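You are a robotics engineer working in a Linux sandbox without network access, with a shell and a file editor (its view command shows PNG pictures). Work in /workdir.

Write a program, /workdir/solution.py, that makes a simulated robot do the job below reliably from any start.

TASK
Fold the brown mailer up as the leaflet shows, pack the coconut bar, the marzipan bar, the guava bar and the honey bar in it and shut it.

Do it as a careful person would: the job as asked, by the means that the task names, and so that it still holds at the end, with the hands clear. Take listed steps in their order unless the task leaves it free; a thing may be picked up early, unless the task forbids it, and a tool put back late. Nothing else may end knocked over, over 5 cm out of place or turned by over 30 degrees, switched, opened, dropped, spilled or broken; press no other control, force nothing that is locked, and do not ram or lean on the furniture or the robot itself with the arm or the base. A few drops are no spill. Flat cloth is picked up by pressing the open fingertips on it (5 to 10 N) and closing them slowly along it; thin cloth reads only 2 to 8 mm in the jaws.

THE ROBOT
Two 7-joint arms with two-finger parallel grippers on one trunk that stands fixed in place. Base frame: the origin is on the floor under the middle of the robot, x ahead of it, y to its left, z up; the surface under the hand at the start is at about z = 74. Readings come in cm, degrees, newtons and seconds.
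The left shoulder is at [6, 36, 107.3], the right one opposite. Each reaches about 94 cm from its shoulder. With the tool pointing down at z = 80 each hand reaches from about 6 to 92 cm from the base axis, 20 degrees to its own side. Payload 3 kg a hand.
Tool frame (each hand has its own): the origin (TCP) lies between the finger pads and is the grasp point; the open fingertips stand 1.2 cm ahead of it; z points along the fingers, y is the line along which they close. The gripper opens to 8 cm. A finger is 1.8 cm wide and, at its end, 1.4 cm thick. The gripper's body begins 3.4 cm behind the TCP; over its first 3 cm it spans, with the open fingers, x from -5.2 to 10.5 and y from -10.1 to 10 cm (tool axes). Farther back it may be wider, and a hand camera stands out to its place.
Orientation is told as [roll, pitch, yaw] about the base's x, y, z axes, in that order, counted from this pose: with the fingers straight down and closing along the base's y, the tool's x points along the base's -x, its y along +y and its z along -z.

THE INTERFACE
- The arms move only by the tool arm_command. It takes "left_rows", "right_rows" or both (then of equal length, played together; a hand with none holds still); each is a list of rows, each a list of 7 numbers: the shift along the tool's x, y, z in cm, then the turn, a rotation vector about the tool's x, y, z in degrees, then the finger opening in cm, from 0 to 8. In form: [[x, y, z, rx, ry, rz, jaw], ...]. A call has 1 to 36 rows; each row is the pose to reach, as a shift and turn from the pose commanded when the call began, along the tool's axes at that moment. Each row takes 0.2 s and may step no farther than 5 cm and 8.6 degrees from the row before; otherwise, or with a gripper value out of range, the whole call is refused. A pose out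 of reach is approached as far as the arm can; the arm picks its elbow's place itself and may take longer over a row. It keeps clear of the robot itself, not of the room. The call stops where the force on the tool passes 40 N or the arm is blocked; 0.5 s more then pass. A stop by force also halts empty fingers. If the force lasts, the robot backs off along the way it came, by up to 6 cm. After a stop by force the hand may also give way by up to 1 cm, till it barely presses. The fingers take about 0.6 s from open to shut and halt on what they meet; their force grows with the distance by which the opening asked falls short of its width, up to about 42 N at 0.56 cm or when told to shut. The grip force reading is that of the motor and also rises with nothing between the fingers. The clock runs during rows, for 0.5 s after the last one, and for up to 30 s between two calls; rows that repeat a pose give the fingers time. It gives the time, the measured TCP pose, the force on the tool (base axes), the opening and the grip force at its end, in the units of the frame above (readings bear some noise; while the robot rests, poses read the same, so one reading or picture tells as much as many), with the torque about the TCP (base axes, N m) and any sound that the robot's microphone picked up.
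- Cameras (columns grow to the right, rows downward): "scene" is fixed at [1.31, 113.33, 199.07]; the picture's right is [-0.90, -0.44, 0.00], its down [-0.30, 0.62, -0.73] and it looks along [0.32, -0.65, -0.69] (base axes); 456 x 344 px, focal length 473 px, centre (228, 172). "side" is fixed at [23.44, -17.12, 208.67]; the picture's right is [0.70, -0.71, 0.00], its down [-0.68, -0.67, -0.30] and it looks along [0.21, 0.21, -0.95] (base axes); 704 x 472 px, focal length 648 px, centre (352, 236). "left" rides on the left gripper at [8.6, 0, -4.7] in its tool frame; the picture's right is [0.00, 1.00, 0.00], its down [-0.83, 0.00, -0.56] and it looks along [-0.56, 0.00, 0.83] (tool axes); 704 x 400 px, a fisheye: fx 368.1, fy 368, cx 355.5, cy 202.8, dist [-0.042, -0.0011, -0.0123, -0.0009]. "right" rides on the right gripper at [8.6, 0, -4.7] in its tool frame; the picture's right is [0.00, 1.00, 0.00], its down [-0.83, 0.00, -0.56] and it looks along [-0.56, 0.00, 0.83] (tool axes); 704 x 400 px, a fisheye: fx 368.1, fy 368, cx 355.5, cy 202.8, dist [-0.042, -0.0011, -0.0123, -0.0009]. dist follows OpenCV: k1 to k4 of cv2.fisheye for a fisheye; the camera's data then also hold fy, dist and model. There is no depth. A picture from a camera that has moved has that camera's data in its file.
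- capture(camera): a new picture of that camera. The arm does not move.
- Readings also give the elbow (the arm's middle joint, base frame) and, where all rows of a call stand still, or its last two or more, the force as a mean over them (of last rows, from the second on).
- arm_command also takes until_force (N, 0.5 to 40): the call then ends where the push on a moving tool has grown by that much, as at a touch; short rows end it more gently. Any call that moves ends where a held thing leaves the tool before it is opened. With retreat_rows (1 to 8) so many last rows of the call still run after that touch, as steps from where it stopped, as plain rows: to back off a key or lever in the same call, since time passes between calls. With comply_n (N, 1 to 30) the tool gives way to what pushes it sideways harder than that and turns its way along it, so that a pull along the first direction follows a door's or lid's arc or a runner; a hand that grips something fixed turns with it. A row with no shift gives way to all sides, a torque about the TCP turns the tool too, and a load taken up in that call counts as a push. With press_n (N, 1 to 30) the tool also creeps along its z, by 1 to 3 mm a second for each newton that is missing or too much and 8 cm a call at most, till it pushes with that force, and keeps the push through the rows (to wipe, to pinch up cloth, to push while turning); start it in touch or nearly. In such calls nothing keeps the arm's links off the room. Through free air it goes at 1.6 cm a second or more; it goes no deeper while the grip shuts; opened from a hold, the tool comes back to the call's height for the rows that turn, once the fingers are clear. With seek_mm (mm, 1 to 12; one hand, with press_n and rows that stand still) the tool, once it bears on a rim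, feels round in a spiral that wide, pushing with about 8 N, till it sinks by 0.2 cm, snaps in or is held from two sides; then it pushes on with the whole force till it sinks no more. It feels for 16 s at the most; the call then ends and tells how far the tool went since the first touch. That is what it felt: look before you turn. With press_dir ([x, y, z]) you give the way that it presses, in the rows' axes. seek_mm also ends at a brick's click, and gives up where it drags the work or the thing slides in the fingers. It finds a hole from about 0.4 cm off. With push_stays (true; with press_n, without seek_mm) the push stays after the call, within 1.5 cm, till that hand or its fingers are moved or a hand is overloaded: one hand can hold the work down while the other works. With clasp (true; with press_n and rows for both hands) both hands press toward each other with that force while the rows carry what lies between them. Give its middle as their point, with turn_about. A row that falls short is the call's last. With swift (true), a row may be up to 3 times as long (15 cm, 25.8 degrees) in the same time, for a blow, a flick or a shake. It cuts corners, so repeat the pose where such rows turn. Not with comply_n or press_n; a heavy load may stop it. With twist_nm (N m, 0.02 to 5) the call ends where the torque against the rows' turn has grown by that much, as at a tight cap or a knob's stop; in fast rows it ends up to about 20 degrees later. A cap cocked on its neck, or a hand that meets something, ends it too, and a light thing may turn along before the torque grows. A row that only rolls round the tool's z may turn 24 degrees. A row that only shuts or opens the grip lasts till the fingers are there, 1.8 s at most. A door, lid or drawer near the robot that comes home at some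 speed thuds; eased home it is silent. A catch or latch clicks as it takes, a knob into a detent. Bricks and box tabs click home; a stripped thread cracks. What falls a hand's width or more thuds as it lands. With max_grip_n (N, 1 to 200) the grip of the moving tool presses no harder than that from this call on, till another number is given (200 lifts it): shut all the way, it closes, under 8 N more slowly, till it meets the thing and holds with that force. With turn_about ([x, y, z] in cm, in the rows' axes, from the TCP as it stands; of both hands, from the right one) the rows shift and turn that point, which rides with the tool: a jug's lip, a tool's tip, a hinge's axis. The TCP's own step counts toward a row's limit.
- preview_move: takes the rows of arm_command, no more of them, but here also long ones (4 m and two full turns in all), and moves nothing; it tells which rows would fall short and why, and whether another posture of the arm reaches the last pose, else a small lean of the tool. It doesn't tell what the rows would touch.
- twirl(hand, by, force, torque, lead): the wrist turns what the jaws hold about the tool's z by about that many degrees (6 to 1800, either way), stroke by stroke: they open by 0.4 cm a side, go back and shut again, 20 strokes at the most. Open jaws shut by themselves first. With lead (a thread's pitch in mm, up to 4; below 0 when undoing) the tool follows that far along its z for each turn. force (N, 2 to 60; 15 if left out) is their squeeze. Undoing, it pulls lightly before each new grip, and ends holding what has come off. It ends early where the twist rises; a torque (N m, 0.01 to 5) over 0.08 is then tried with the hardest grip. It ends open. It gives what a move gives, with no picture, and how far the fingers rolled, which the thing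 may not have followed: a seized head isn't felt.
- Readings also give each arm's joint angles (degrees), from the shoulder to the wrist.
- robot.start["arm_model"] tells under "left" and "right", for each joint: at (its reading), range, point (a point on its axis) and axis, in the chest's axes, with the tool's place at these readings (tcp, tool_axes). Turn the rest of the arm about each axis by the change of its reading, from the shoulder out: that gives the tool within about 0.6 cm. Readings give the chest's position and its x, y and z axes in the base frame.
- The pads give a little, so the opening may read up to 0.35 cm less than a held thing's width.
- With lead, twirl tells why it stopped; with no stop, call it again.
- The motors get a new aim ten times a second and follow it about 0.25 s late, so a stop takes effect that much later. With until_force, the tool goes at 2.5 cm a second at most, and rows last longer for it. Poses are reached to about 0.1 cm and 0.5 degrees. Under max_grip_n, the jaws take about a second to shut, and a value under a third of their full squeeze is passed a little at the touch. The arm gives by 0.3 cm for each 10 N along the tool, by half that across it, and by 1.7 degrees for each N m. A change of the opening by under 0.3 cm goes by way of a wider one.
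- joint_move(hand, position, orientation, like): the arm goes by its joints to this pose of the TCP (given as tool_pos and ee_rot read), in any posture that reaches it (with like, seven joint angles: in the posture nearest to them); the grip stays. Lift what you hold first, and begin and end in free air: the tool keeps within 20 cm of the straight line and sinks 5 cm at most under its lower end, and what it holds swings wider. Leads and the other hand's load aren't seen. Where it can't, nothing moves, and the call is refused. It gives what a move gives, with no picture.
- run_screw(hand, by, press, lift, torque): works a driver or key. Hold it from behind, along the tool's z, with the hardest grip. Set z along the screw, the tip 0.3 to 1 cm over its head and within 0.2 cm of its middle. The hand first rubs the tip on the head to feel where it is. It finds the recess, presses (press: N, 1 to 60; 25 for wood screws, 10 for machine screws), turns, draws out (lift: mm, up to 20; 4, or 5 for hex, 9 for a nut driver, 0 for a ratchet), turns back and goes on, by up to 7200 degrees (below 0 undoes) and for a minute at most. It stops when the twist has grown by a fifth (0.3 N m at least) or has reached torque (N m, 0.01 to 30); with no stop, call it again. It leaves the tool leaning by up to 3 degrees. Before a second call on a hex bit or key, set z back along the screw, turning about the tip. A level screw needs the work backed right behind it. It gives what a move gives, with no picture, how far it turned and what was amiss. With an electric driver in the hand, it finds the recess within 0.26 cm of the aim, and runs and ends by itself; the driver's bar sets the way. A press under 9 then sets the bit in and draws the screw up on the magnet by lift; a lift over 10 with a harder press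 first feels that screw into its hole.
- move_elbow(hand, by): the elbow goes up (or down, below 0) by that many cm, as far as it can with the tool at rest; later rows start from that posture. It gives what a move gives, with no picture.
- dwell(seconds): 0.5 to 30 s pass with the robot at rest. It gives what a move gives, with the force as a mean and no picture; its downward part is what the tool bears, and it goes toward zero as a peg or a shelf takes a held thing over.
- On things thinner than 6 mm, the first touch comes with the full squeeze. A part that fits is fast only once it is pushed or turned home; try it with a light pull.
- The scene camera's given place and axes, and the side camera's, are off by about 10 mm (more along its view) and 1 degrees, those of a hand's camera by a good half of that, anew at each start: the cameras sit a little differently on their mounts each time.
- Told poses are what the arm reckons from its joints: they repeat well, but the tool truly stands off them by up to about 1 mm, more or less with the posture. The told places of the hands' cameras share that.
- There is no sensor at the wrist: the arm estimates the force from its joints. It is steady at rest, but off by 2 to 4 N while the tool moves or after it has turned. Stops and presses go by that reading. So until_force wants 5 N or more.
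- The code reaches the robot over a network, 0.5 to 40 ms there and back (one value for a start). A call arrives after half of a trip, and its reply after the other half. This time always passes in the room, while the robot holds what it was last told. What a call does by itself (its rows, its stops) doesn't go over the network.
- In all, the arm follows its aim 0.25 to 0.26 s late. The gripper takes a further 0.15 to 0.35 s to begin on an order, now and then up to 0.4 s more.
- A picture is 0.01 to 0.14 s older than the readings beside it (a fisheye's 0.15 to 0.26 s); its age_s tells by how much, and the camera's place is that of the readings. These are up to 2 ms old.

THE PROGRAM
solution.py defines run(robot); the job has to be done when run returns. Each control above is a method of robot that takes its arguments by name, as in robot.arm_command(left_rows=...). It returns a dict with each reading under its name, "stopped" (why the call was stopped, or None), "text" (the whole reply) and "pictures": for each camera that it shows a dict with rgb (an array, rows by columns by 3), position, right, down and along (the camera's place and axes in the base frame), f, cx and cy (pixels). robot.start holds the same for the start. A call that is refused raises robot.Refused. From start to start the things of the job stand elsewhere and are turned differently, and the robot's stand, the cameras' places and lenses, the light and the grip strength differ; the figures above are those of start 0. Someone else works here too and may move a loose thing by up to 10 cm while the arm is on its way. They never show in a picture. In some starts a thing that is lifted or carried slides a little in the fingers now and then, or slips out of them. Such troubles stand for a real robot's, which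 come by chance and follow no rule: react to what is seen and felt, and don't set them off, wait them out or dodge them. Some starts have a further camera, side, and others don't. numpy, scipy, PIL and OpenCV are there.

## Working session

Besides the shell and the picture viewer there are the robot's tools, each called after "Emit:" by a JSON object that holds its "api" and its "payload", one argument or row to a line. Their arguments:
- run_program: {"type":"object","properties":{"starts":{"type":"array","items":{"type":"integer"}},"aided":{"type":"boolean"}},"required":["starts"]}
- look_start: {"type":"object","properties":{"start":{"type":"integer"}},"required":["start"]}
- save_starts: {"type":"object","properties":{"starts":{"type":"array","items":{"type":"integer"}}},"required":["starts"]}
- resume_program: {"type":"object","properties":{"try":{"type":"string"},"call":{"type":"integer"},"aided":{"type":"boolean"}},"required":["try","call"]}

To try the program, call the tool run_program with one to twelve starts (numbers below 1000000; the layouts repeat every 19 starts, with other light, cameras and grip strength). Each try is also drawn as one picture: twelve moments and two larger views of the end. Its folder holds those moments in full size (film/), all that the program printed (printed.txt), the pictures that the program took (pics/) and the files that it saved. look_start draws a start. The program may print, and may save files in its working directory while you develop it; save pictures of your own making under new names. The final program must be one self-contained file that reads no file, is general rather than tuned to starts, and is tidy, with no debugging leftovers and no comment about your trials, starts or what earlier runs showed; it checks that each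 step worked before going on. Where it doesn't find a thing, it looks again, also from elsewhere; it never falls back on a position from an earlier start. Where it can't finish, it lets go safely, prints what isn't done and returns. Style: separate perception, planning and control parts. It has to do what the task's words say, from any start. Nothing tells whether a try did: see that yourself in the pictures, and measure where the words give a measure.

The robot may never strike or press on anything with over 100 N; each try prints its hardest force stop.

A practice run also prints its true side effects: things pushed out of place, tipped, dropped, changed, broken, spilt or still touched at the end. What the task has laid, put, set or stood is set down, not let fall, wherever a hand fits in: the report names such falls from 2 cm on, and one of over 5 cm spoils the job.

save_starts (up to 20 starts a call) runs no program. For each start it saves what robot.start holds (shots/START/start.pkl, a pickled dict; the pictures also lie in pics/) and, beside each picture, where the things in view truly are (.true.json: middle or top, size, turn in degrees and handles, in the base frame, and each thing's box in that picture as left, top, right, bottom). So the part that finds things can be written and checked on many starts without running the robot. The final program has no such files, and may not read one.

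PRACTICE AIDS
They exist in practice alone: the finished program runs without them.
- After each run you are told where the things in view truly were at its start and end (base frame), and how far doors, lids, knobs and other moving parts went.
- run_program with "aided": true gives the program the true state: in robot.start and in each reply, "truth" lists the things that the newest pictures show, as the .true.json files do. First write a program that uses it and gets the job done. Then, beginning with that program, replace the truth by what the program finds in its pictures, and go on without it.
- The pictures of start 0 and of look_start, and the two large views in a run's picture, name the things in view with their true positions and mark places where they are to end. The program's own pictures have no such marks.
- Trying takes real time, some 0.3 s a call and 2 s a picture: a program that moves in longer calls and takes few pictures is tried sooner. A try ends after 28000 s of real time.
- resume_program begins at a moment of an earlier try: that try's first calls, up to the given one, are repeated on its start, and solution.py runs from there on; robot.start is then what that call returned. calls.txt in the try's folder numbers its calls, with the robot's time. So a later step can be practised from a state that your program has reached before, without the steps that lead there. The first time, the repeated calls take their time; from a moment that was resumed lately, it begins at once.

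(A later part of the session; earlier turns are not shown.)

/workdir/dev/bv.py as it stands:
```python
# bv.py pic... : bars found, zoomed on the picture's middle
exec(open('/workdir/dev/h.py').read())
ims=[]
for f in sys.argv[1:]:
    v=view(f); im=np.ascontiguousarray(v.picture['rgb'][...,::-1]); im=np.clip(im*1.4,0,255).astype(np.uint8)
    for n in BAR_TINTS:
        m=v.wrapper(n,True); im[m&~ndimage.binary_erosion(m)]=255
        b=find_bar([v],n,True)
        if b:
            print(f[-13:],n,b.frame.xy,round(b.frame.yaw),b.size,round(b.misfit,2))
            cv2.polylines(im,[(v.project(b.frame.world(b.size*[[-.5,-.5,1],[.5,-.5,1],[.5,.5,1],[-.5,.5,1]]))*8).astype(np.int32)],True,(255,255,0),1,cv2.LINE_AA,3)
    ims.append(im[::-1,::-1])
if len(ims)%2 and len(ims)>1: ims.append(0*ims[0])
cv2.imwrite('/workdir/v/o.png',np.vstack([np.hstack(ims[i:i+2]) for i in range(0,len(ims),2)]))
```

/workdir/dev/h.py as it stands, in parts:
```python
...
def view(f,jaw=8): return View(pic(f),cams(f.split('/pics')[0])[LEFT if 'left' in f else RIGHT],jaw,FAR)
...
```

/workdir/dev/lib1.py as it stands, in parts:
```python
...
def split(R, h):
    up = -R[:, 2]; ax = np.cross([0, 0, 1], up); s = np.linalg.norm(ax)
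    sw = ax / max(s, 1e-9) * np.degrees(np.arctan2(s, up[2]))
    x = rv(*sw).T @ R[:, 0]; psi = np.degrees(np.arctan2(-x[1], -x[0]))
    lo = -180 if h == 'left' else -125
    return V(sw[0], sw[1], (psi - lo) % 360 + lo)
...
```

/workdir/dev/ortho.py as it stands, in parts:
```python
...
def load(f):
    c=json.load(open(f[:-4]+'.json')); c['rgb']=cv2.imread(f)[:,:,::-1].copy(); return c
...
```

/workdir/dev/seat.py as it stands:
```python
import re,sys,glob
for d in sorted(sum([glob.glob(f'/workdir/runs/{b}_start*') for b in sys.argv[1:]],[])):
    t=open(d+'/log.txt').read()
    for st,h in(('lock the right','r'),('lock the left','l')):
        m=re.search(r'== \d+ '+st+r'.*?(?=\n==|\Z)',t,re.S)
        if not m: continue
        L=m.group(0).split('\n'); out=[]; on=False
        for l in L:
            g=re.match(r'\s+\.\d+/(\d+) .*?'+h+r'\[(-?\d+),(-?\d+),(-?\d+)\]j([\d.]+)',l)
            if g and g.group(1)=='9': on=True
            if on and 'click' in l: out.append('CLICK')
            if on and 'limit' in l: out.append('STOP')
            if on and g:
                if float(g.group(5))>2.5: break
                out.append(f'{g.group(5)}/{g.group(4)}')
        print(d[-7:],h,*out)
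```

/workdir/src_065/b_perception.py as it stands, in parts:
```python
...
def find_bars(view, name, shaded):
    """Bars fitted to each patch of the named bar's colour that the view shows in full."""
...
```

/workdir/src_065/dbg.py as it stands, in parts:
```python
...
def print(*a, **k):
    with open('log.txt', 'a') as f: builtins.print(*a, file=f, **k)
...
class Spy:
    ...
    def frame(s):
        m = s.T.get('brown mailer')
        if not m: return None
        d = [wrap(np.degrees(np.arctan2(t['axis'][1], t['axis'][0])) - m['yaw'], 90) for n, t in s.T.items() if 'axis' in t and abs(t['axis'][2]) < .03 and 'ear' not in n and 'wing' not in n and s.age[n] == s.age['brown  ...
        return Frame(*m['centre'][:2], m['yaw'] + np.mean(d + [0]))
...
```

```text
start 89: the program ran to its end; ended at 678 s after 376 calls; force stops 1, the hardest at 40 N; side effects: none; picture: runs/066_start89/film.png
truly, at the start (base frame, cm): brown mailer middle [50.4, 0.3, 74.1], turned 167.0 degrees; coconut bar middle [42.6, 27.5, 74.8], turned 174.0 degrees; brown mailer inside top [50.3, -0.1, 74.3], turned 167.0 degrees; marzipan bar middle [42.1, 34.1, 74.8], turned -175.0 degrees; guava bar middle [63.4, -31.7, 74.8], turned 122.0 degrees; honey bar middle [41.0, -35.0, 74.8], turned -14.0 degrees; brown mailer left lid wing middle [57.3, -16.8, 74.1], turned to 0.0 degrees (shut 90.0, open 0.0); brown mailer tuck flap middle [45.5, -21.3, 74.1], turned to -0.0 degrees (shut 90.0, open 0.0); brown mailer lid middle [47.1, -14.4, 74.1], turned to -0.0 degrees (shut 90.0, open 0.0); brown mailer front wall middle [52.0, 7.7, 74.1], turned to 0.0 degrees (shut 90.0, open 0.0); brown mailer left front ear middle [63.4, 5.0, 74.1], turned to -0.0 degrees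 (shut 90.0, open 0.0); brown mailer left back ear middle [60.2, -9.6, 74.1], turned to 0.0 degrees (shut 90.0, open 0.0); brown mailer back wall middle [48.7, -7.2, 74.1], turned to -0.0 degrees (shut 90.0, open 0.0); brown mailer right lid wing middle [36.9, -12.2, 74.1], turned to 0.0 degrees (shut 90.0, open 0.0); leaflet middle [85.9, 2.9, 87.3], turned -78.0 degrees; brown mailer right front ear middle [40.6, 10.1, 74.1], turned to -0.0 degrees (shut 90.0, open 0.0)
truly, at the end (base frame, cm): brown mailer middle [41.8, -0.5, 74.1], turned -92.0 degrees; coconut bar middle [40.8, 5.1, 75.1], turned 178.0 degrees; brown mailer inside top [42.2, -0.5, 74.3], turned -92.0 degrees; marzipan bar middle [40.8, 1.2, 75.1], turned 179.0 degrees; guava bar middle [40.8, -6.2, 75.1], turned -2.0 degrees; honey bar middle [41.0, -2.5, 75.1], turned -2.0 degrees; brown mailer right lid wing middle [45.9, -9.2, 84.3], turned to 93.4 degrees (shut 90.0, open 0.0); brown mailer right wall top middle [41.6, -10.0, 79.0], turned to 92.5 degrees (shut 90.0, open 0.0); brown mailer right front ear middle [38.6, -9.9, 76.5], turned to 89.4 degrees (shut 90.0, open 0.0); brown mailer right outer wall middle [41.6, -10.4, 76.6], turned to 89.4 degrees (shut 90.0, open 0.0); brown mailer right inner wall middle [41.6, -9.6, 76.6], turned to 86.6 degrees (shut 90.0, open 0.0); brown mailer tuck flap middle [47.1, -0.7, 90.7], turned to 41.0 degrees (shut 90.0, open 0.0); brown mailer right back ear middle [44.7, -10.1, 76.6], turned to 89.4 degrees (shut 90.0, open 0.0); brown mailer front wall middle [36.7, -0.4, 76.6], turned to 89.5 degrees (shut 90.0, open 0.0); brown mailer lid middle [47.9, -0.7, 84.0], turned to -0.2 degrees (shut 90.0, open 0.0); brown mailer back wall middle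 [47.2, -0.6, 76.6], turned to 85.0 degrees (shut 90.0, open 0.0)
truly, parts that move: brown mailer left lid wing turns from 90 (shut) to 0 (open) degrees: 0 at the start, 0 to 0.4 on the way, 0.3 at the end; brown mailer tuck flap turns from 90 (shut) to 0 (open) degrees: -0 at the start, -0 to 94.6 on the way, 41 at the end; brown mailer lid turns from 90 (shut) to 0 (open) degrees: -0 at the start, -0.2 to 12.1 on the way, -0.2 at the end; brown mailer front wall turns from 90 (shut) to 0 (open) degrees: 0 at the start, 0 to 97.2 on the way, 89.5 at the end; brown mailer left front ear turns from 90 (shut) to 0 (open) degrees: -0 at the start, -0 to 164.2 on the way, 89.4 at the end; brown mailer left back ear turns from 90 (shut) to 0 (open) degrees: 0 at the start, -2.8 to 157.5 on the way, 89.4 at the end; brown mailer back wall turns from 90 (shut) to 0 (open) degrees: -0 at the start, -0.1 to 88 on the way, 85 at the end; brown mailer right lid wing turns from 90 (shut) to 0 (open) degrees: 0 at the start, 0 to 172 on the way, 93.4 at the end

start 90: the program ran to its end; ended at 788 s after 432 calls; force stops 3, the hardest at 40 N; side effects: none; picture: runs/066_start90/film.png
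truly, at the start (base frame, cm): brown mailer middle [56.4, -19.1, 74.1], turned 45.0 degrees; coconut bar middle [52.0, 12.1, 74.8], turned 111.0 degrees; brown mailer inside top [56.1, -18.9, 74.3], turned 45.0 degrees; marzipan bar middle [68.5, 8.8, 74.8], turned -145.0 degrees; guava bar middle [57.1, -51.2, 74.8], turned -175.0 degrees; honey bar middle [77.8, -46.9, 74.8], turned 58.0 degrees; brown mailer right inner wall middle [69.0, -6.6, 74.1], turned to 0.0 degrees (shut 90.0, open 0.0); brown mailer right back ear middle [59.4, -5.6, 74.1], turned to 0.0 degrees (shut 90.0, open 0.0); brown mailer right wall top middle [67.1, -8.5, 74.1], turned to -0.0 degrees (shut 90.0, open 0.0); brown mailer right lid wing middle [53.1, -1.0, 74.1], turned to 0.0 degrees (shut 90.0, open 0.0); brown mailer left inner wall middle [43.8, -31.7, 74.1], turned to 0.0 degrees (shut 90.0, open 0.0); brown mailer right outer wall middle [65.1, -10.4, 74.1], turned to -0.0 degrees (shut 90.0, open 0.0); brown mailer left front ear middle [53.4, -32.7, 74.1], turned to -0.0 degrees (shut 90.0, open 0.0); brown mailer left wall top middle [45.7, -29.8, 74.1], turned to 0.0 degrees (shut 90.0, open 0.0); brown mailer left outer wall middle [47.7, -27.8, 74.1], turned to -0.0 degrees (shut 90.0, open 0.0); brown mailer right front ear middle [70.0, -16.1, 74.1], turned to -0.0 degrees (shut 90.0, open 0.0)
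truly, at the end (base frame, cm): brown mailer middle [49.3, 0.7, 74.1], turned -87.0 degrees; coconut bar middle [47.7, 6.4, 75.1], turned -176.0 degrees; brown mailer inside top [49.7, 0.7, 74.3], turned -87.0 degrees; marzipan bar middle [48.3, 2.6, 75.1], turned -176.0 degrees; guava bar middle [48.5, -5.0, 75.1], turned -175.0 degrees; honey bar middle [48.2, -1.1, 75.1], turned 4.0 degrees; brown mailer right wall top middle [49.9, -8.9, 79.1], turned to 89.4 degrees (shut 90.0, open 0.0); brown mailer left wall top middle [48.7, 10.2, 79.1], turned to 89.6 degrees (shut 90.0, open 0.0); brown mailer right front ear middle [46.7, -9.0, 76.7], turned to 89.4 degrees (shut 90.0, open 0.0); brown mailer left front ear middle [45.5, 10.0, 76.7], turned to 89.4 degrees (shut 90.0, open 0.0); brown mailer right outer wall middle [49.9, -9.2, 76.6], turned to 89.4 degrees (shut 90.0, open 0.0); brown mailer left outer wall middle [48.7, 10.5, 76.6], turned to 89.4 degrees (shut 90.0, open 0.0); brown mailer right lid wing middle [49.8, -8.0, 77.1], turned to 92.3 degrees (shut 90.0, open 0.0); brown mailer left lid wing middle [48.8, 9.3, 77.1], turned to 92.9 degrees (shut 90.0, open 0.0); brown mailer right inner wall middle [49.8, -8.5, 76.7], turned to 89.8 degrees (shut 90.0, open 0.0); brown mailer left inner wall middle [48.7, 9.8, 76.7], turned to 89.6 degrees (shut 90.0, open 0.0)
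truly, parts that move: brown mailer right inner wall turns from 90 (shut) to 0 (open) degrees: 0 at the start, 0 to 103.9 on the way, 89.8 at the end; brown mailer right back ear turns from 90 (shut) to 0 (open) degrees: 0 at the start, -1.2 to 156.1 on the way, 89.4 at the end; brown mailer right wall top turns from 90 (shut) to 0 (open) degrees: -0 at the start, -0 to 98.6 on the way, 89.4 at the end; brown mailer right lid wing turns from 90 (shut) to 0 (open) degrees: 0 at the start, 0 to 172 on the way, 92.3 at the end; brown mailer left inner wall turns from 90 (shut) to 0 (open) degrees: 0 at the start, 0 to 100.2 on the way, 89.6 at the end; brown mailer right outer wall turns from 90 (shut) to 0 (open) degrees: -0 at the start, -0 to 90.3 on the way, 89.4 at the end; brown mailer left front ear turns from 90 (shut) to 0 (open) degrees: -0 at the start, -0 to 164.1 on the way, 89.4 at the end; brown mailer left wall top turns from 90 (shut) to 0 (open) degrees: 0 at the start, -0.5 to 95.7 on the way, 89.6 at the end

start 91: the program ran to its end; ended at 707 s after 387 calls; force stops 1, the hardest at 40 N; side effects: none; picture: runs/066_start91/film.png
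truly, at the start (base frame, cm): brown mailer middle [49.3, -9.1, 74.1], turned 163.0 degrees; coconut bar middle [34.8, 14.3, 74.8], turned 128.0 degrees; brown mailer inside top [49.2, -9.5, 74.3], turned 163.0 degrees; marzipan bar middle [50.1, 32.2, 74.8], turned 33.0 degrees; guava bar middle [65.2, -25.5, 74.8], turned 35.0 degrees; honey bar middle [37.0, -39.2, 74.8], turned -133.0 degrees; brown mailer left lid wing middle [55.0, -26.6, 74.1], turned to 0.0 degrees (shut 90.0, open 0.0); brown mailer tuck flap middle [42.9, -30.3, 74.1], turned to -0.0 degrees (shut 90.0, open 0.0); brown mailer lid middle [45.0, -23.5, 74.1], turned to -0.0 degrees (shut 90.0, open 0.0); brown mailer front wall middle [51.5, -1.9, 74.1], turned to 0.0 degrees (shut 90.0, open 0.0); brown mailer left front ear middle [62.7, -5.3, 74.1], turned to -0.0 degrees (shut 90.0, open 0.0); brown mailer left back ear middle [58.4, -19.6, 74.1], turned to 0.0 degrees (shut 90.0, open 0.0); brown mailer back wall middle [47.1, -16.4, 74.1], turned to -0.0 degrees (shut 90.0, open 0.0); brown mailer right front ear middle [40.3, 1.4, 74.1], turned to -0.0 degrees (shut 90.0, open 0.0); brown mailer right lid wing middle [35.0, -20.6, 74.1], turned to 0.0 degrees (shut 90.0, open 0.0); brown mailer left outer wall middle [61.1, -12.7, 74.1], turned to -0.0 degrees (shut 90.0, open 0.0)
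truly, at the end (base frame, cm): brown mailer middle [41.7, -0.4, 74.1], turned -92.0 degrees; coconut bar middle [41.2, 5.1, 75.1], turned 178.0 degrees; brown mailer inside top [42.1, -0.4, 74.3], turned -92.0 degrees; marzipan bar middle [40.9, 1.5, 75.1], turned -3.0 degrees; guava bar middle [40.5, -6.0, 75.1], turned -2.0 degrees; honey bar middle [40.7, -2.3, 75.1], turned 177.0 degrees; brown mailer right lid wing middle [45.8, -9.2, 84.3], turned to 93.0 degrees (shut 90.0, open 0.0); brown mailer right wall top middle [41.3, -9.9, 79.0], turned to 92.0 degrees (shut 90.0, open 0.0); brown mailer right front ear middle [38.4, -9.8, 76.5], turned to 89.4 degrees (shut 90.0, open 0.0); brown mailer right outer wall middle [41.3, -10.3, 76.6], turned to 89.4 degrees (shut 90.0, open 0.0); brown mailer right inner wall middle [41.3, -9.5, 76.7], turned to 87.2 degrees (shut 90.0, open 0.0); brown mailer tuck flap middle [47.0, -0.6, 90.6], turned to 44.6 degrees (shut 90.0, open 0.0); brown mailer right back ear middle [44.5, -10.0, 76.7], turned to 89.4 degrees (shut 90.0, open 0.0); brown mailer front wall middle [36.5, -0.2, 76.6], turned to 89.4 degrees (shut 90.0, open 0.0); brown mailer lid middle [47.8, -0.6, 84.0], turned to -0.3 degrees (shut 90.0, open 0.0); brown mailer back wall middle [47.1, -0.6, 76.6], turned to 84.3 degrees (shut 90.0, open 0.0)
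truly, parts that move: brown mailer left lid wing turns from 90 (shut) to 0 (open) degrees: 0 at the start, 0 to 0.6 on the way, 0.4 at the end; brown mailer tuck flap turns from 90 (shut) to 0 (open) degrees: -0 at the start, -0 to 96 on the way, 44.6 at the end; brown mailer lid turns from 90 (shut) to 0 (open) degrees: -0 at the start, -0.6 to 13.3 on the way, -0.3 at the end; brown mailer front wall turns from 90 (shut) to 0 (open) degrees: 0 at the start, 0 to 101 on the way, 89.4 at the end; brown mailer left front ear turns from 90 (shut) to 0 (open) degrees: -0 at the start, -0 to 163.9 on the way, 89.4 at the end; brown mailer left back ear turns from 90 (shut) to 0 (open) degrees: 0 at the start, -2.8 to 156 on the way, 89.4 at the end; brown mailer back wall turns from 90 (shut) to 0 (open) degrees: -0 at the start, -0.1 to 88.5 on the way, 84.3 at the end; brown mailer right front ear turns from 90 (shut) to 0 (open) degrees: -0 at the start, -0 to 167.2 on the way, 89.4 at the end

start 92: the program ran to its end; ended at 808 s after 437 calls; force stops 1, the hardest at 40 N; side effects: none; picture: runs/066_start92/film.png
truly, at the start (base frame, cm): brown mailer middle [39.9, -3.7, 74.1], turned -33.0 degrees; coconut bar middle [32.7, 22.7, 74.8], turned -132.0 degrees; brown mailer inside top [40.1, -3.3, 74.3], turned -33.0 degrees; marzipan bar middle [64.5, 25.0, 74.8], turned -175.0 degrees; guava bar middle [45.0, -50.2, 74.8], turned -98.0 degrees; honey bar middle [45.4, -23.9, 74.8], turned 11.0 degrees; brown mailer tuck flap middle [51.8, 15.0, 74.1], turned to -0.0 degrees (shut 90.0, open 0.0); brown mailer lid middle [48.0, 9.0, 74.1], turned to -0.0 degrees (shut 90.0, open 0.0); brown mailer left lid wing middle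 [39.3, 14.7, 74.1], turned to 0.0 degrees (shut 90.0, open 0.0); brown mailer right lid wing middle [56.9, 3.5, 74.1], turned to 0.0 degrees (shut 90.0, open 0.0); brown mailer back wall middle [44.0, 2.8, 74.1], turned to -0.0 degrees (shut 90.0, open 0.0); brown mailer right front ear middle [45.8, -16.2, 74.1], turned to -0.0 degrees (shut 90.0, open 0.0); brown mailer right inner wall middle [54.9, -13.2, 74.1], turned to 0.0 degrees (shut 90.0, open 0.0); leaflet middle [81.0, -22.0, 87.3], turned -94.0 degrees; brown mailer left back ear middle [34.1, 8.9, 74.1], turned to 0.0 degrees (shut 90.0, open 0.0); brown mailer right wall top middle [52.6, -11.8, 74.1], turned to 0.0 degrees (shut 90.0, open 0.0)
truly, at the end (base frame, cm): brown mailer middle [44.3, -0.4, 74.1], turned -94.0 degrees; coconut bar middle [43.7, 5.2, 75.1], turned -4.0 degrees; brown mailer inside top [44.7, -0.5, 74.3], turned -94.0 degrees; guava bar middle [42.9, -6.1, 75.1], turned 176.0 degrees; honey bar middle [43.1, -2.3, 75.1], turned -3.0 degrees; brown mailer right wall top middle [43.8, -9.9, 79.0], turned to 91.4 degrees (shut 90.0, open 0.0); brown mailer left wall top middle [44.9, 9.1, 79.0], turned to 91.8 degrees (shut 90.0, open 0.0); brown mailer right front ear middle [40.6, -9.7, 76.7], turned to 89.4 degrees (shut 90.0, open 0.0); brown mailer left front ear middle [41.7, 9.3, 76.7], turned to 89.4 degrees (shut 90.0, open 0.0); brown mailer right outer wall middle [43.7, -10.3, 76.6], turned to 89.4 degrees (shut 90.0, open 0.0); brown mailer left outer wall middle [44.9, 9.4, 76.6], turned to 89.4 degrees (shut 90.0, open 0.0); brown mailer right lid wing middle [43.9, -9.0, 77.1], turned to 93.2 degrees (shut 90.0, open 0.0); brown mailer left lid wing middle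 [45.0, 8.1, 77.1], turned to 93.0 degrees (shut 90.0, open 0.0); brown mailer right inner wall middle [43.8, -9.6, 76.7], turned to 87.7 degrees (shut 90.0, open 0.0); brown mailer left inner wall middle [44.9, 8.7, 76.7], turned to 87.3 degrees (shut 90.0, open 0.0); brown mailer right back ear middle [46.7, -10.1, 76.5], turned to 89.4 degrees (shut 90.0, open 0.0)
truly, parts that move: brown mailer tuck flap turns from 90 (shut) to 0 (open) degrees: -0 at the start, -0 to 100.3 on the way, 86.3 at the end; brown mailer lid turns from 90 (shut) to 0 (open) degrees: -0 at the start, -0.5 to 92.7 on the way, 92.7 at the end; brown mailer left lid wing turns from 90 (shut) to 0 (open) degrees: 0 at the start, 0 to 172 on the way, 93 at the end; brown mailer right lid wing turns from 90 (shut) to 0 (open) degrees: 0 at the start, 0 to 172 on the way, 93.2 at the end; brown mailer back wall turns from 90 (shut) to 0 (open) degrees: -0 at the start, -0.1 to 90.1 on the way, 89.9 at the end; brown mailer right front ear turns from 90 (shut) to 0 (open) degrees: -0 at the start, -0 to 166.4 on the way, 89.4 at the end; brown mailer right inner wall turns from 90 (shut) to 0 (open) degrees: 0 at the start, 0 to 108.7 on the way, 87.7 at the end; brown mailer left back ear turns from 90 (shut) to 0 (open) degrees: 0 at the start, -2.9 to 153.1 on the way, 89.4 at the end

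start 93: the program ran to its end; ended at 822 s after 446 calls; force stops 2, the hardest at 40 N; side effects: none; picture: runs/066_start93/film.png
truly, at the start (base frame, cm): brown mailer middle [67.2, -23.5, 74.1], turned 52.0 degrees; coconut bar middle [68.9, 12.0, 74.8], turned -151.0 degrees; brown mailer inside top [66.9, -23.3, 74.3], turned 52.0 degrees; marzipan bar middle [59.5, 8.7, 74.8], turned -178.0 degrees; guava bar middle [50.2, -42.6, 74.8], turned -112.0 degrees; honey bar middle [45.8, -34.3, 74.8], turned 19.0 degrees; brown mailer left inner wall middle [56.1, -37.4, 74.1], turned to 0.0 degrees (shut 90.0, open 0.0); brown mailer tuck flap middle [49.9, -9.7, 74.1], turned to -0.0 degrees (shut 90.0, open 0.0); brown mailer left wall top middle [57.8, -35.3, 74.1], turned to 0.0 degrees (shut 90.0, open 0.0); brown mailer right lid wing middle [61.8, -5.9, 74.1], turned to 0.0 degrees (shut 90.0, open 0.0); brown mailer left outer wall middle [59.5, -33.1, 74.1], turned to -0.0 degrees (shut 90.0, open 0.0); brown mailer lid middle [55.4, -14.1, 74.1], turned to -0.0 degrees (shut 90.0, open 0.0); brown mailer left back ear middle [54.0, -28.0, 74.1], turned to 0.0 degrees (shut 90.0, open 0.0); brown mailer left front ear middle [65.7, -37.3, 74.1], turned to -0.0 degrees (shut 90.0, open 0.0); brown mailer left lid wing middle [48.8, -22.3, 74.1], turned to 0.0 degrees (shut 90.0, open 0.0); brown mailer right back ear middle [68.6, -9.7, 74.1], turned to 0.0 degrees (shut 90.0, open 0.0)
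truly, at the end (base frame, cm): brown mailer middle [48.2, -19.8, 74.1], turned -86.0 degrees; coconut bar middle [47.1, -14.3, 75.1], turned -176.0 degrees; brown mailer inside top [48.6, -19.8, 74.3], turned -86.0 degrees; marzipan bar middle [47.2, -18.0, 75.1], turned -177.0 degrees; guava bar middle [47.7, -25.3, 75.1], turned -176.0 degrees; honey bar middle [59.8, -44.9, 74.8], turned 0.0 degrees; brown mailer tuck flap middle [54.7, -19.4, 91.1], turned to 1.1 degrees (shut 90.0, open 0.0); brown mailer lid middle [54.2, -19.4, 84.0], turned to -0.1 degrees (shut 90.0, open 0.0); brown mailer right lid wing middle [54.9, -29.8, 84.1], turned to 0.5 degrees (shut 90.0, open 0.0); brown mailer right wall top middle [48.9, -29.3, 79.1], turned to 90.1 degrees (shut 90.0, open 0.0); brown mailer left lid wing middle [53.4, -9.0, 84.1], turned to 0.6 degrees (shut 90.0, open 0.0); brown mailer front wall middle [43.0, -20.2, 76.6], turned to 88.4 degrees (shut 90.0, open 0.0); brown mailer right front ear middle [45.9, -29.5, 76.5], turned to 89.4 degrees (shut 90.0, open 0.0); brown mailer right inner wall middle [48.9, -28.9, 76.7], turned to 89.1 degrees (shut 90.0, open 0.0); brown mailer right outer wall middle [48.9, -29.7, 76.6], turned to 89.4 degrees (shut 90.0, open 0.0); brown mailer left wall top middle [47.6, -10.3, 79.1], turned to 90.2 degrees (shut 90.0, open 0.0)
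truly, parts that move: brown mailer left inner wall turns from 90 (shut) to 0 (open) degrees: 0 at the start, 0 to 108.3 on the way, 89 at the end; brown mailer tuck flap turns from 90 (shut) to 0 (open) degrees: -0 at the start, -0 to 1.4 on the way, 1.1 at the end; brown mailer left wall top turns from 90 (shut) to 0 (open) degrees: 0 at the start, -0.4 to 97.9 on the way, 90.2 at the end; brown mailer right lid wing turns from 90 (shut) to 0 (open) degrees: 0 at the start, 0 to 1 on the way, 0.5 at the end; brown mailer left outer wall turns from 90 (shut) to 0 (open) degrees: -0 at the start, -0 to 90.5 on the way, 89.4 at the end; brown mailer lid turns from 90 (shut) to 0 (open) degrees: -0 at the start, -0.2 to 10.1 on the way, -0.1 at the end; brown mailer left back ear turns from 90 (shut) to 0 (open) degrees: 0 at the start, -2.4 to 154 on the way, 89.4 at the end; brown mailer left front ear turns from 90 (shut) to 0 (open) degrees: -0 at the start, -0 to 163.7 on the way, 89.4 at the end

start 94: the program ran to its end; ended at 863 s after 479 calls; force stops 0; side effects: none; picture: runs/066_start94/film.png
truly, at the start (base frame, cm): brown mailer middle [41.2, -14.3, 74.1], turned 128.0 degrees; coconut bar middle [45.3, 6.7, 74.8], turned -75.0 degrees; brown mailer inside top [40.9, -14.6, 74.3], turned 128.0 degrees; marzipan bar middle [50.2, 18.3, 74.8], turned -11.0 degrees; guava bar middle [34.7, -42.3, 74.8], turned 129.0 degrees; honey bar middle [65.1, -30.1, 74.8], turned -137.0 degrees; leaflet middle [80.1, -2.3, 87.3], turned -88.0 degrees; brown mailer front wall middle [47.2, -9.7, 74.1], turned to 0.0 degrees (shut 90.0, open 0.0); brown mailer right front ear middle [39.9, -0.5, 74.1], turned to -0.0 degrees (shut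 90.0, open 0.0); brown mailer left inner wall middle [52.1, -28.4, 74.1], turned to 0.0 degrees (shut 90.0, open 0.0); brown mailer left back ear middle [42.5, -28.2, 74.1], turned to 0.0 degrees (shut 90.0, open 0.0); brown mailer left wall top middle [50.4, -26.3, 74.1], turned to -0.0 degrees (shut 90.0, open 0.0); brown mailer left lid wing middle [35.6, -31.9, 74.1], turned to 0.0 degrees (shut 90.0, open 0.0); brown mailer left outer wall middle [48.7, -24.1, 74.1], turned to -0.0 degrees (shut 90.0, open 0.0); brown mailer left front ear middle [54.2, -19.0, 74.1], turned to -0.0 degrees (shut 90.0, open 0.0); brown mailer right outer wall middle [33.6, -4.6, 74.1], turned to -0.0 degrees (shut 90.0, open 0.0)
truly, at the end (base frame, cm): brown mailer middle [44.9, -0.3, 74.1], turned -92.0 degrees; coconut bar middle [43.8, 5.2, 75.1], turned -2.0 degrees; brown mailer inside top [45.3, -0.3, 74.3], turned -92.0 degrees; marzipan bar middle [43.6, 1.4, 75.1], turned -1.0 degrees; brown mailer left wall top middle [45.2, 9.3, 79.1], turned to 89.8 degrees (shut 90.0, open 0.0); brown mailer right wall top middle [44.6, -9.8, 79.0], turned to 92.2 degrees (shut 90.0, open 0.0); brown mailer left front ear middle [42.1, 9.3, 76.7], turned to 89.4 degrees (shut 90.0, open 0.0); brown mailer right front ear middle [41.5, -9.7, 76.7], turned to 89.4 degrees (shut 90.0, open 0.0); brown mailer left outer wall middle [45.3, 9.6, 76.6], turned to 89.4 degrees (shut 90.0, open 0.0); brown mailer right outer wall middle [44.6, -10.1, 76.6], turned to 89.4 degrees (shut 90.0, open 0.0); brown mailer left lid wing middle [45.4, 8.3, 77.1], turned to 92.6 degrees (shut 90.0, open 0.0); brown mailer left inner wall middle [45.2, 8.9, 76.7], turned to 89.4 degrees (shut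 90.0, open 0.0); brown mailer right lid wing middle [44.9, -8.9, 77.1], turned to 93.6 degrees (shut 90.0, open 0.0); brown mailer right inner wall middle [44.7, -9.4, 76.7], turned to 87.0 degrees (shut 90.0, open 0.0); brown mailer left back ear middle [48.2, 9.2, 76.5], turned to 89.4 degrees (shut 90.0, open 0.0); brown mailer right back ear middle [47.6, -9.9, 76.5], turned to 89.4 degrees (shut 90.0, open 0.0)
truly, parts that move: brown mailer front wall turns from 90 (shut) to 0 (open) degrees: 0 at the start, 0 to 102.9 on the way, 84 at the end; brown mailer right front ear turns from 90 (shut) to 0 (open) degrees: -0 at the start, -0 to 162.9 on the way, 89.4 at the end; brown mailer left inner wall turns from 90 (shut) to 0 (open) degrees: 0 at the start, 0 to 100.5 on the way, 89.4 at the end; brown mailer left back ear turns from 90 (shut) to 0 (open) degrees: 0 at the start, -3.4 to 157.5 on the way, 89.4 at the end; brown mailer left wall top turns from 90 (shut) to 0 (open) degrees: -0 at the start, -0.5 to 98.9 on the way, 89.8 at the end; brown mailer left lid wing turns from 90 (shut) to 0 (open) degrees: 0 at the start, 0 to 172 on the way, 92.6 at the end; brown mailer left outer wall turns from 90 (shut) to 0 (open) degrees: -0 at the start, -0 to 90.4 on the way, 89.4 at the end; brown mailer left front ear turns from 90 (shut) to 0 (open) degrees: -0 at the start, -0 to 167.1 on the way, 89.4 at the end

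start 95: the program ran to its end; ended at 720 s after 380 calls; force stops 0; side effects: none; picture: runs/066_start95/film.png
truly, at the start (base frame, cm): brown mailer middle [46.9, 6.9, 74.1], turned -70.0 degrees; coconut bar middle [59.1, 29.3, 74.8], turned 174.0 degrees; brown mailer inside top [47.3, 7.1, 74.3], turned -70.0 degrees; marzipan bar middle [47.0, 33.0, 74.8], turned 114.0 degrees; guava bar middle [51.0, -27.0, 74.8], turned 122.0 degrees; honey bar middle [74.7, -16.6, 74.8], turned -131.0 degrees; brown mailer left lid wing middle [57.5, 22.0, 74.1], turned to 0.0 degrees (shut 90.0, open 0.0); brown mailer left back ear middle [49.8, 20.5, 74.1], turned to 0.0 degrees (shut 90.0, open 0.0); brown mailer left inner wall middle [40.7, 23.6, 74.1], turned to 0.0 degrees (shut 90.0, open 0.0); brown mailer left wall top middle [41.6, 21.1, 74.1], turned to 0.0 degrees (shut 90.0, open 0.0); brown mailer left outer wall middle [42.6, 18.5, 74.1], turned to -0.0 degrees (shut 90.0, open 0.0); brown mailer lid middle [61.0, 12.2, 74.1], turned to -0.0 degrees (shut 90.0, open 0.0); brown mailer tuck flap middle [67.6, 14.6, 74.1], turned to -0.0 degrees (shut 90.0, open 0.0); brown mailer back wall middle [54.0, 9.6, 74.1], turned to -0.0 degrees (shut 90.0, open 0.0); brown mailer right inner wall middle [53.1, -9.7, 74.1], turned to 0.0 degrees (shut 90.0, open 0.0); brown mailer right wall top middle [52.2, -7.2, 74.1], turned to 0.0 degrees (shut 90.0, open 0.0)
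truly, at the end (base frame, cm): brown mailer middle [43.4, -3.2, 74.1], turned -90.0 degrees; coconut bar middle [42.8, 2.2, 75.1], turned 178.0 degrees; brown mailer inside top [43.8, -3.2, 74.3], turned -90.0 degrees; marzipan bar middle [42.5, -1.4, 75.1], turned -180.0 degrees; guava bar middle [42.5, -10.5, 75.1], turned 0.0 degrees; honey bar middle [42.4, -7.5, 75.9], turned 180.0 degrees; brown mailer right lid wing middle [47.7, -11.9, 84.3], turned to 92.4 degrees (shut 90.0, open 0.0); brown mailer right wall top middle [43.4, -12.8, 79.1], turned to 90.0 degrees (shut 90.0, open 0.0); brown mailer right front ear middle [40.2, -12.7, 76.7], turned to 89.3 degrees (shut 90.0, open 0.0); brown mailer tuck flap middle [48.6, -3.3, 90.6], turned to 43.4 degrees (shut 90.0, open 0.0); brown mailer right outer wall middle [43.4, -13.1, 76.6], turned to 89.3 degrees (shut 90.0, open 0.0); brown mailer right inner wall middle [43.4, -12.4, 76.7], turned to 89.2 degrees (shut 90.0, open 0.0); brown mailer right back ear middle [46.6, -12.7, 76.7], turned to 89.4 degrees (shut 90.0, open 0.0); brown mailer front wall middle [38.0, -3.2, 76.6], turned to 83.8 degrees (shut 90.0, open 0.0); brown mailer lid middle [49.5, -3.2, 84.0], turned to 0.5 degrees (shut 90.0, open 0.0); brown mailer back wall middle [48.8, -3.2, 76.6], turned to 84.4 degrees (shut 90.0, open 0.0)
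truly, parts that move: brown mailer left lid wing turns from 90 (shut) to 0 (open) degrees: 0 at the start, 0 to 0.1 on the way, 0.1 at the end; brown mailer left back ear turns from 90 (shut) to 0 (open) degrees: 0 at the start, -2.2 to 153.7 on the way, 89.4 at the end; brown mailer left inner wall turns from 90 (shut) to 0 (open) degrees: 0 at the start, 0 to 106.5 on the way, 88.7 at the end; brown mailer left wall top turns from 90 (shut) to 0 (open) degrees: 0 at the start, -0.5 to 97.3 on the way, 90.5 at the end; brown mailer left outer wall turns from 90 (shut) to 0 (open) degrees: -0 at the start, -0.1 to 90.4 on the way, 89.3 at the end; brown mailer lid turns from 90 (shut) to 0 (open) degrees: -0 at the start, -0.6 to 12.8 on the way, 0.5 at the end; brown mailer tuck flap turns from 90 (shut) to 0 (open) degrees: -0 at the start, -0.7 to 95.5 on the way, 43.4 at the end; brown mailer back wall turns from 90 (shut) to 0 (open) degrees: -0 at the start, -0 to 86.6 on the way, 84.4 at the end
```

```bash
cd /workdir && python3 dev/sum.py | cut -c1-135 | awk '{k=$0; gsub(/[0-9.]+/,"",k); if(/^####/){delete s} if(s[k]++<1) print}' | grep -v "  bars\|:bars\|folds"; python3 dev/seat.py 066 | awk '{print $1,$2,NF,$3,$7,$8,$9,$10}' | paste - -
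```

```text
#### 066_start85 L 9 reached 17 t 704
1:!! 17 ['row 6 (right): SLIP']
1:Could not put the honey bar aside: the bar slipped from the fingers
1:!! 39 ['row 10 (left): the force on the tool changed by as much as was asked']
17:!! 382 ['right hand out of reach, approached as far as the arm can: row 6 (row 6: joint 4 at its end (1 is at the shoulder); short b
17:Could not fold the left wing: the right hand could not reach its place
17:!! 385 ['right hand out of reach, approached as far as the arm can: row 1 (row 1: joint 2, 4 at its end (1 is at the shoulder); shor
17:!! 396 ['left hand out of reach, approached as far as the arm can: row 8 (row 8: the arm is stretched; short by 1.5 cm and 0.0 degre
17:Could not back off all the way: the left hand could not reach its place
17:GAVE UP
#### 066_start87 L 11 reached 17 t 602
17:!! 326 ["right hand out of reach, approached as far as the arm can: row 10 (row 10: the arm would meet the robot's body; short by 2.
17:Could not fold the left wing: the right hand could not reach its place
17:!! 329 ['right hand out of reach, approached as far as the arm can: row 3 (row 3: joint 4 at its end (1 is at the shoulder); short b
17:!! 331 ['right hand out of reach, approached as far as the arm can: row 9 (row 9: joint 2, 4 at its end (1 is at the shoulder); shor
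17:Could not back off all the way: the right hand could not reach its place
17:!! 343 ['left hand out of reach, approached as far as the arm can: row 2 (row 2: the arm is stretched; short by 1.4 cm and 0.0 degre
17:Could not back off all the way: the left hand could not reach its place
17:GAVE UP
#### 066_start88 L 12 reached 17 t 661
2:!! 55 ['row 11 (right): LIMIT at 40 N']
7:!! 132 ['left hand out of reach, approached as far as the arm can: row 4 (row 4: the arm would meet the other arm; short by 1.9 cm an
7:Could not fold the ears on the left: the left hand could not reach its place
7:!! 149 ["left hand out of reach, approached as far as the arm can: row 2 (row 2: the arm would meet the robot's body; short by 0.6 cm
17:!! 360 ["right hand out of reach, approached as far as the arm can: row 2 (row 2: the arm would meet the robot's body; short by 1.4 
17:Could not fold the left wing: the right hand could not reach its place
17:!! 366 ['right hand out of reach, approached as far as the arm can: row 5 (row 5: joint 2, 4 at its end (1 is at the shoulder); shor
17:!! 374 ['left hand out of reach, approached as far as the arm can: row 8 (row 8: the arm is stretched; short by 1.5 cm and 0.0 degre
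17:Could not back off all the way: the left hand could not reach its place
17:GAVE UP
#### 066_start89 L 13 reached 17 t 639
2:!! 31 ['row 6 (left): the force on the tool changed by as much as was asked']
2:!! 41 ['row 7 (right): the force on the tool changed by as much as was asked']
2:!! 86 ['row 9 (right): LIMIT at 40 N']
17:!! 359 ['right hand out of reach, approached as far as the arm can: row 4 (row 4: joint 2, 4 at its end (1 is at the shoulder); shor
17:Could not fold the left wing: the right hand could not reach its place
17:!! 373 ['left hand out of reach, approached as far as the arm can: row 8 (row 8: the arm is stretched; short by 1.3 cm and 0.0 degre
17:Could not back off all the way: the left hand could not reach its place
17:GAVE UP
#### 066_start90 L 14 reached end t 787.9
2:!! 49 ['row 16 (right): LIMIT at 40 N']
2:!! 81 ['row 28 (left): the force on the tool changed by as much as was asked']
15:Could not fold the tuck flap: the arm was stopped: row 14 (right): LIMIT at 40 N (the readings are from after the stop); the command
#### 066_start91 L 15 reached 17 t 666
2:!! 62 ['row 12 (right): the force on the tool changed by as much as was asked']
2:!! 86 ['row 30 (left): LIMIT at 40 N']
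17:!! 370 ['right hand out of reach, approached as far as the arm can: row 4 (row 4: joint 2, 4 at its end (1 is at the shoulder); shor
17:Could not fold the left wing: the right hand could not reach its place
17:!! 384 ['left hand out of reach, approached as far as the arm can: row 8 (row 8: the arm is stretched; short by 1.6 cm and 0.0 degre
17:Could not back off all the way: the left hand could not reach its place
17:GAVE UP
#### 066_start92 L 16 reached end t 807.8
2:!! 55 ['row 16 (right): LIMIT at 40 N']
14:!! 323 ['row 4 (right): SLIP']
14:The honey bar slipped from the fingers.
14:Could not pack the honey bar: the bar is not in the box
17:!! 375 ["right hand out of reach, approached as far as the arm can: row 10 (row 10: the arm would meet the robot's body; short by 2.
17:Could not fold the left wing: the right hand could not reach its place
17:!! 378 ["right hand out of reach, approached as far as the arm can: row 7 (row 7: the arm would meet the robot's body; short by 2.0 
17:!! 389 ['left hand out of reach, approached as far as the arm can: row 7 (row 7: the arm is stretched; short by 1.0 cm and 0.0 degre
17:Could not back off all the way: the left hand could not reach its place
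#### 066_start93 L 17 reached 13 t 704
1:!! 29 ['row 11 (left): SLIP']
1:Could not put the coconut bar aside: the bar slipped from the fingers
1:Could not put the coconut bar aside: there is no free place to put a bar aside
2:!! 89 ['row 18 (left): LIMIT at 40 N']
2:!! 99 ['row 13 (left): the force on the tool changed by as much as was asked']
2:!! 120 ['row 7 (right): LIMIT at 40 N']
11:Could not pack the coconut bar: the bar is not in the box
13:Could not pack the guava bar: the hand cannot get at the bar
13:look 424 q=0.10 1s moved [2.9,-0.2,-7.1] err [-16.9,2.0,-12.5]
13:Could not pack the guava bar: the mailer does not look as it should
13:look 429 q=0.10 1s moved [9.8,10.3,-40.9] err [-9.0,11.8,-46.2]
13:look 439 q=0.09 1s moved [1.7,-1.8,2.6] err [-18.2,0.5,-2.7]
13:GAVE UP
#### 066_start94 L 18 reached end t 862.4
2:!! 65 ['row 5 (left): the force on the tool changed by as much as was asked']
2:!! 89 ['row 5 (right): the force on the tool changed by as much as was asked']
17:!! 415 ["right hand out of reach, approached as far as the arm can: row 11 (row 11: the arm would meet the robot's body; short by 2.
17:Could not fold the left wing: the right hand could not reach its place
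17:!! 418 ["right hand out of reach, approached as far as the arm can: row 8 (row 8: the arm would meet the robot's body; short by 2.1 
17:!! 429 ['left hand out of reach, approached as far as the arm can: row 7 (row 7: the arm is stretched; short by 0.6 cm and 0.0 degre
17:Could not back off all the way: the left hand could not reach its place
#### 066_start95 L 0 reached 17 t 681
17:!! 363 ['right hand out of reach, approached as far as the arm can: row 4 (row 4: joint 4 at its end (1 is at the shoulder); short b
17:Could not fold the left wing: the right hand could not reach its place
17:!! 366 ['right hand out of reach, approached as far as the arm can: row 2 (row 2: joint 2, 4 at its end (1 is at the shoulder); shor
17:!! 377 ['left hand out of reach, approached as far as the arm can: row 8 (row 8: the arm is stretched; short by 0.6 cm and 0.0 degre
17:Could not back off all the way: the left hand could not reach its place
17:GAVE UP

start85 r 2     	start85 l 2     
start87 r 2     	start87 l 2     
start88 r 2     	start88 l 2     
start89 r 2     	start89 l 2     
start90 r 2     	start90 l 2     
start91 r 2     	start91 l 2     
start92 r 2     	start92 l 2     
start93 r 2     	start93 l 2     
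start94 r 2     	start94 l 2     
start95 r 2     	start95 l 2     
```

```bash
cd /workdir; awk '/^== 11 /,0' runs/066_start93/log.txt | cut -c1-110 | grep -vE "^    \.[0-9]+/[0-9]+ .*\[-?0\.[0-3],-?0\.[0-3],-?0\.[0-9]\] *(z0.1)? *$" | head -40; awk '/^== 1 /,/^== 2 /' runs/066_start93/log.txt | grep -v "^    \." | cut -c1-100; awk '/^== 15 /,/^== 16 /' runs/066_start90/log.txt | cut -c1-110 | sed -n 8,14p
```

```text
== 11 pack the coconut bar call 316 t=591
  look 322 q=0.97 0s moved [-0.1,0.1,-0.7] err [-0.1,0.0,-0.1]
Could not pack the coconut bar: the bar is not in the box
  look 346 q=0.97 0s moved [-0.0,-0.0,0.0] err [-0.1,0.0,-0.1]
  bars c[-5.5,-0.8,1.1,0.1] seen [-5.7,-0.8,0.4]
== 12 pack the marzipan bar call 361 t=670
  look 366 q=0.97 0s moved [-0.0,0.0,-0.2] err [-0.0,0.1,-0.2]
  bars c[-5.5,-0.8,1.1,0.1] m[-1.8,-0.9,1.1,-0.9] seen [-2.0,-0.9,0.6]
== 13 pack the guava bar call 381 t=704
  look 384 q=0.96 0s moved [-0.0,0.0,0.0] err [-0.0,0.1,-0.2]
    .393/1 l[1,-1,0]j7.98 r[-5,-4,4]j0.00 [19.8,-0.6,5.4]  
    .394/2 l[1,-2,0]j7.98 r[-3,-3,1]j0.00 [19.8,-0.6,5.4]  
    .395/0 l[0,-1,0]j7.98 r[-2,-3,2]j7.96 [19.8,-0.6,5.4]  
    .396/1 l[0,-1,-1]j7.98 r[-1,0,-1]j7.96 [19.8,-0.6,5.4]  
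    .398/0 l[-1,1,-1]j7.98 r[0,0,-2]j7.96 [19.8,-0.6,5.4]  
    .401/0 l[1,-1,0]j7.98 r[0,1,0]j7.96 [19.8,-0.6,5.4]  
    .402/1 l[0,-1,0]j7.98 r[-1,0,1]j7.96 [19.8,-0.6,5.4]  
    .404/0 l[0,2,-1]j7.98 r[0,0,-1]j7.96 [19.8,-0.6,5.4]  
    .407/0 l[1,-1,-1]j7.98 r[-1,-1,1]j7.96 [19.8,-0.6,5.4]  
    .408/1 l[1,-2,0]j7.98 r[0,-1,-1]j7.96 [19.8,-0.6,5.4]  
    .410/0 l[0,0,-1]j7.98 r[-1,2,1]j7.96 [19.8,-0.6,5.4]  
    .413/0 l[0,-2,0]j7.98 r[2,-1,-1]j7.96 [19.8,-0.6,5.4]  
    .414/1 l[0,-2,0]j7.98 r[-2,0,-1]j7.96 [19.8,-0.6,5.4]  
    .416/0 l[-1,1,1]j7.98 r[-1,2,0]j7.96 [19.8,-0.6,5.4]  
Could not pack the guava bar: the hand cannot get at the bar
    .419/0 l[-1,1,1]j7.98 r[-1,2,0]j7.96 [19.8,-0.6,5.4]  
    .420/0 l[0,1,0]j7.98 r[-2,3,1]j7.96 [19.8,-0.6,5.4]  
    .421/0 l[2,-1,0]j7.98 r[2,1,0]j7.96 [19.8,-0.6,5.4]  
  look 424 q=0.10 1s moved [2.9,-0.2,-7.1] err [-16.9,2.0,-12.5]
Could not pack the guava bar: the mailer does not look as it should
    .425/0 l[2,-2,0]j7.98 r[2,1,0]j7.96 [19.8,-0.6,5.4]  
    .426/0 l[1,-2,-1]j7.98 r[1,2,0]j7.96 [19.8,-0.6,5.4]  
    .427/0 l[2,-3,-1]j7.98 r[0,3,0]j7.96 [19.8,-0.6,5.4]  
  look 429 q=0.10 1s moved [9.8,10.3,-40.9] err [-9.0,11.8,-46.2]
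Could not pack the guava bar: the mailer does not look as it should
    .430/0 l[2,-2,0]j7.98 r[-1,2,0]j7.96 [19.8,-0.6,5.4]  
    .431/0 l[2,-2,-1]j7.98 r[-1,3,-1]j7.96 [19.8,-0.6,5.4]  
    .432/0 l[2,-1,0]j7.98 r[3,2,0]j7.96 [19.8,-0.6,5.4]  
  look 434 q=0.09 1s moved [10.0,10.0,-41.7] err [-8.8,11.5,-47.1]
Could not pack the guava bar: the mailer does not look as it should
== 1 make room on the table call 9 t=9
  !! 29 ['stopped in row 11 (left hand): the held thing left the tool']
Could not put the coconut bar aside: the bar slipped from the fingers
Could not put the coconut bar aside: there is no free place to put a bar aside
== 2 crease the front wall call 59 t=120
  !! 366 ['stopped in row 14 (right hand): the force on the tool passed its limit at 40 N']
    .366/0 l[-4,-3,0]j0.29 r[-2,0,3]j8.01 [0.1,0.1,0.2] z0.1 L=-1
Could not fold the tuck flap: the arm was stopped: stopped in row 14 (right hand): the force on the tool passe
    .367/0 l[-4,-3,0]j2.78 r[-2,0,2]j8.01 [0.1,0.1,0.2]  
    .368/0 l[-3,-4,0]j2.78 r[-1,1,1]j8.01 [0.1,0.1,0.2]  
    .369/0 l[-1,-2,0]j8.01 r[-1,2,2]j8.01 [0.1,0.1,0.2]  
  look 371 q=0.97 0s moved [-0.0,0.1,0.3] err [-0.1,0.0,0.1]
```

```bash
cd /workdir && python3 - <<'EOF'
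exec(open('/workdir/dev/h.py').read())
R='runs/066_start93'
print({k:np.round(v[0],1) for k,v in pickle.load(open(R+'/state11.pkl','rb'))[2]['bars'].items()})
for f in sorted(glob.glob(R+'/pics/*.png')):
    n=int(f.split('/')[-1][:3])
    for lo,hi,nm in((323,340,'coconut'),(385,392,'guava')):
        if lo<=n<=hi: v=view(f); print(f.split('/')[-1],nm,[(b.frame.xy.round(1).tolist(),round(b.misfit,2),b.size[2]) for sh in (False,True) for b in find_bars(v,nm,sh)[:2]])
EOF
awk '/^== 11 /,/^== 12/' runs/066_start93/log.txt | cut -c1-60 | sed -n 7,18p;  python3 dev/bv.py $(ls runs/066_start93/pics/38[5-8]*right.png | head -1) $(ls runs/066_start93/pics/33[4-9]*left.png | tail -1)
```

```text
{'coconut': array([ 50.2, -42.4,  68.2]), 'marzipan': array([60.2, 33.1,  0.5]), 'guava': array([ 50.3, -42.4,  67.7]), 'honey': array([ 60. , -44.8,   1.4])}
329_right.png coconut []
335_left.png coconut [([67.9, 27.8], np.float64(0.09), np.float64(1.7)), ([67.9, 27.8], np.float64(0.09), np.float64(1.7))]
386_left.png guava [([48.2, -6.0], np.float64(0.12), np.float64(1.7)), ([48.5, -5.9], np.float64(0.19), np.float64(1.7))]
387_right.png guava [([48.1, -4.2], np.float64(0.61), np.float64(1.7)), ([47.8, -5.1], np.float64(0.39), np.float64(1.7))]
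392_left.png guava [([48.8, -6.1], np.float64(0.24), np.float64(1.7)), ([48.8, -6.1], np.float64(0.24), np.float64(1.7)), ([48.9, -6.1], np.float64(0.24), np.float64(1.7)), ([48.9, -6.1], np.float64(0.24), np.float64(1.7))]
    .323/0 l[0,0,0]j8.00 r[-1,1,-1]j8.00 [0.1,-0.0,0.1]  
    .324/1 l[0,2,1]j8.00 r[2,1,0]j8.00 [0.1,-0.0,0.1]  
    .326/0 l[0,2,1]j8.00 r[1,0,0]j4.80 [0.1,-0.0,0.1]  
    .327/1 l[-1,1,0]j8.00 r[-2,1,2]j4.80 [0.1,-0.0,0.1]  
    .328/0 l[0,1,0]j8.00 r[-2,2,2]j3.16 [0.1,-0.0,0.1]  
    .329/1 l[-1,1,0]j8.00 r[1,1,0]j3.16 [0.1,-0.0,0.1]  
    .330/0 l[1,1,2]j8.00 r[-1,-3,0]j3.16 [0.1,-0.0,0.1]  
    .331/1 l[1,0,2]j8.00 r[-2,0,0]j3.16 [0.1,-0.0,0.1]  
    .332/2 l[1,0,1]j8.00 r[-3,-2,0]j3.76 [0.1,-0.0,0.1]  
    .333/3 l[1,0,2]j8.00 r[-2,-2,-1]j3.76 [0.1,-0.0,0.1]  
    .334/0 l[1,0,1]j8.00 r[-3,-2,1]j8.00 [0.1,-0.0,0.1]  
    .338/0 l[-1,3,1]j8.00 r[-4,-1,-1]j8.00 [0.1,-0.0,0.1]  
387_right.png guava [47.81 -5.13] 186 [6.  3.2 1.7] 0.39
387_right.png honey [ 59.75 -44.87] 3 [6.  3.2 1.7] 0.1
/335_left.png coconut [67.91 27.77] 7 [6.  3.2 1.7] 0.09
/335_left.png marzipan [59.98 32.81] 178 [6.  3.2 1.7] 0.08
```

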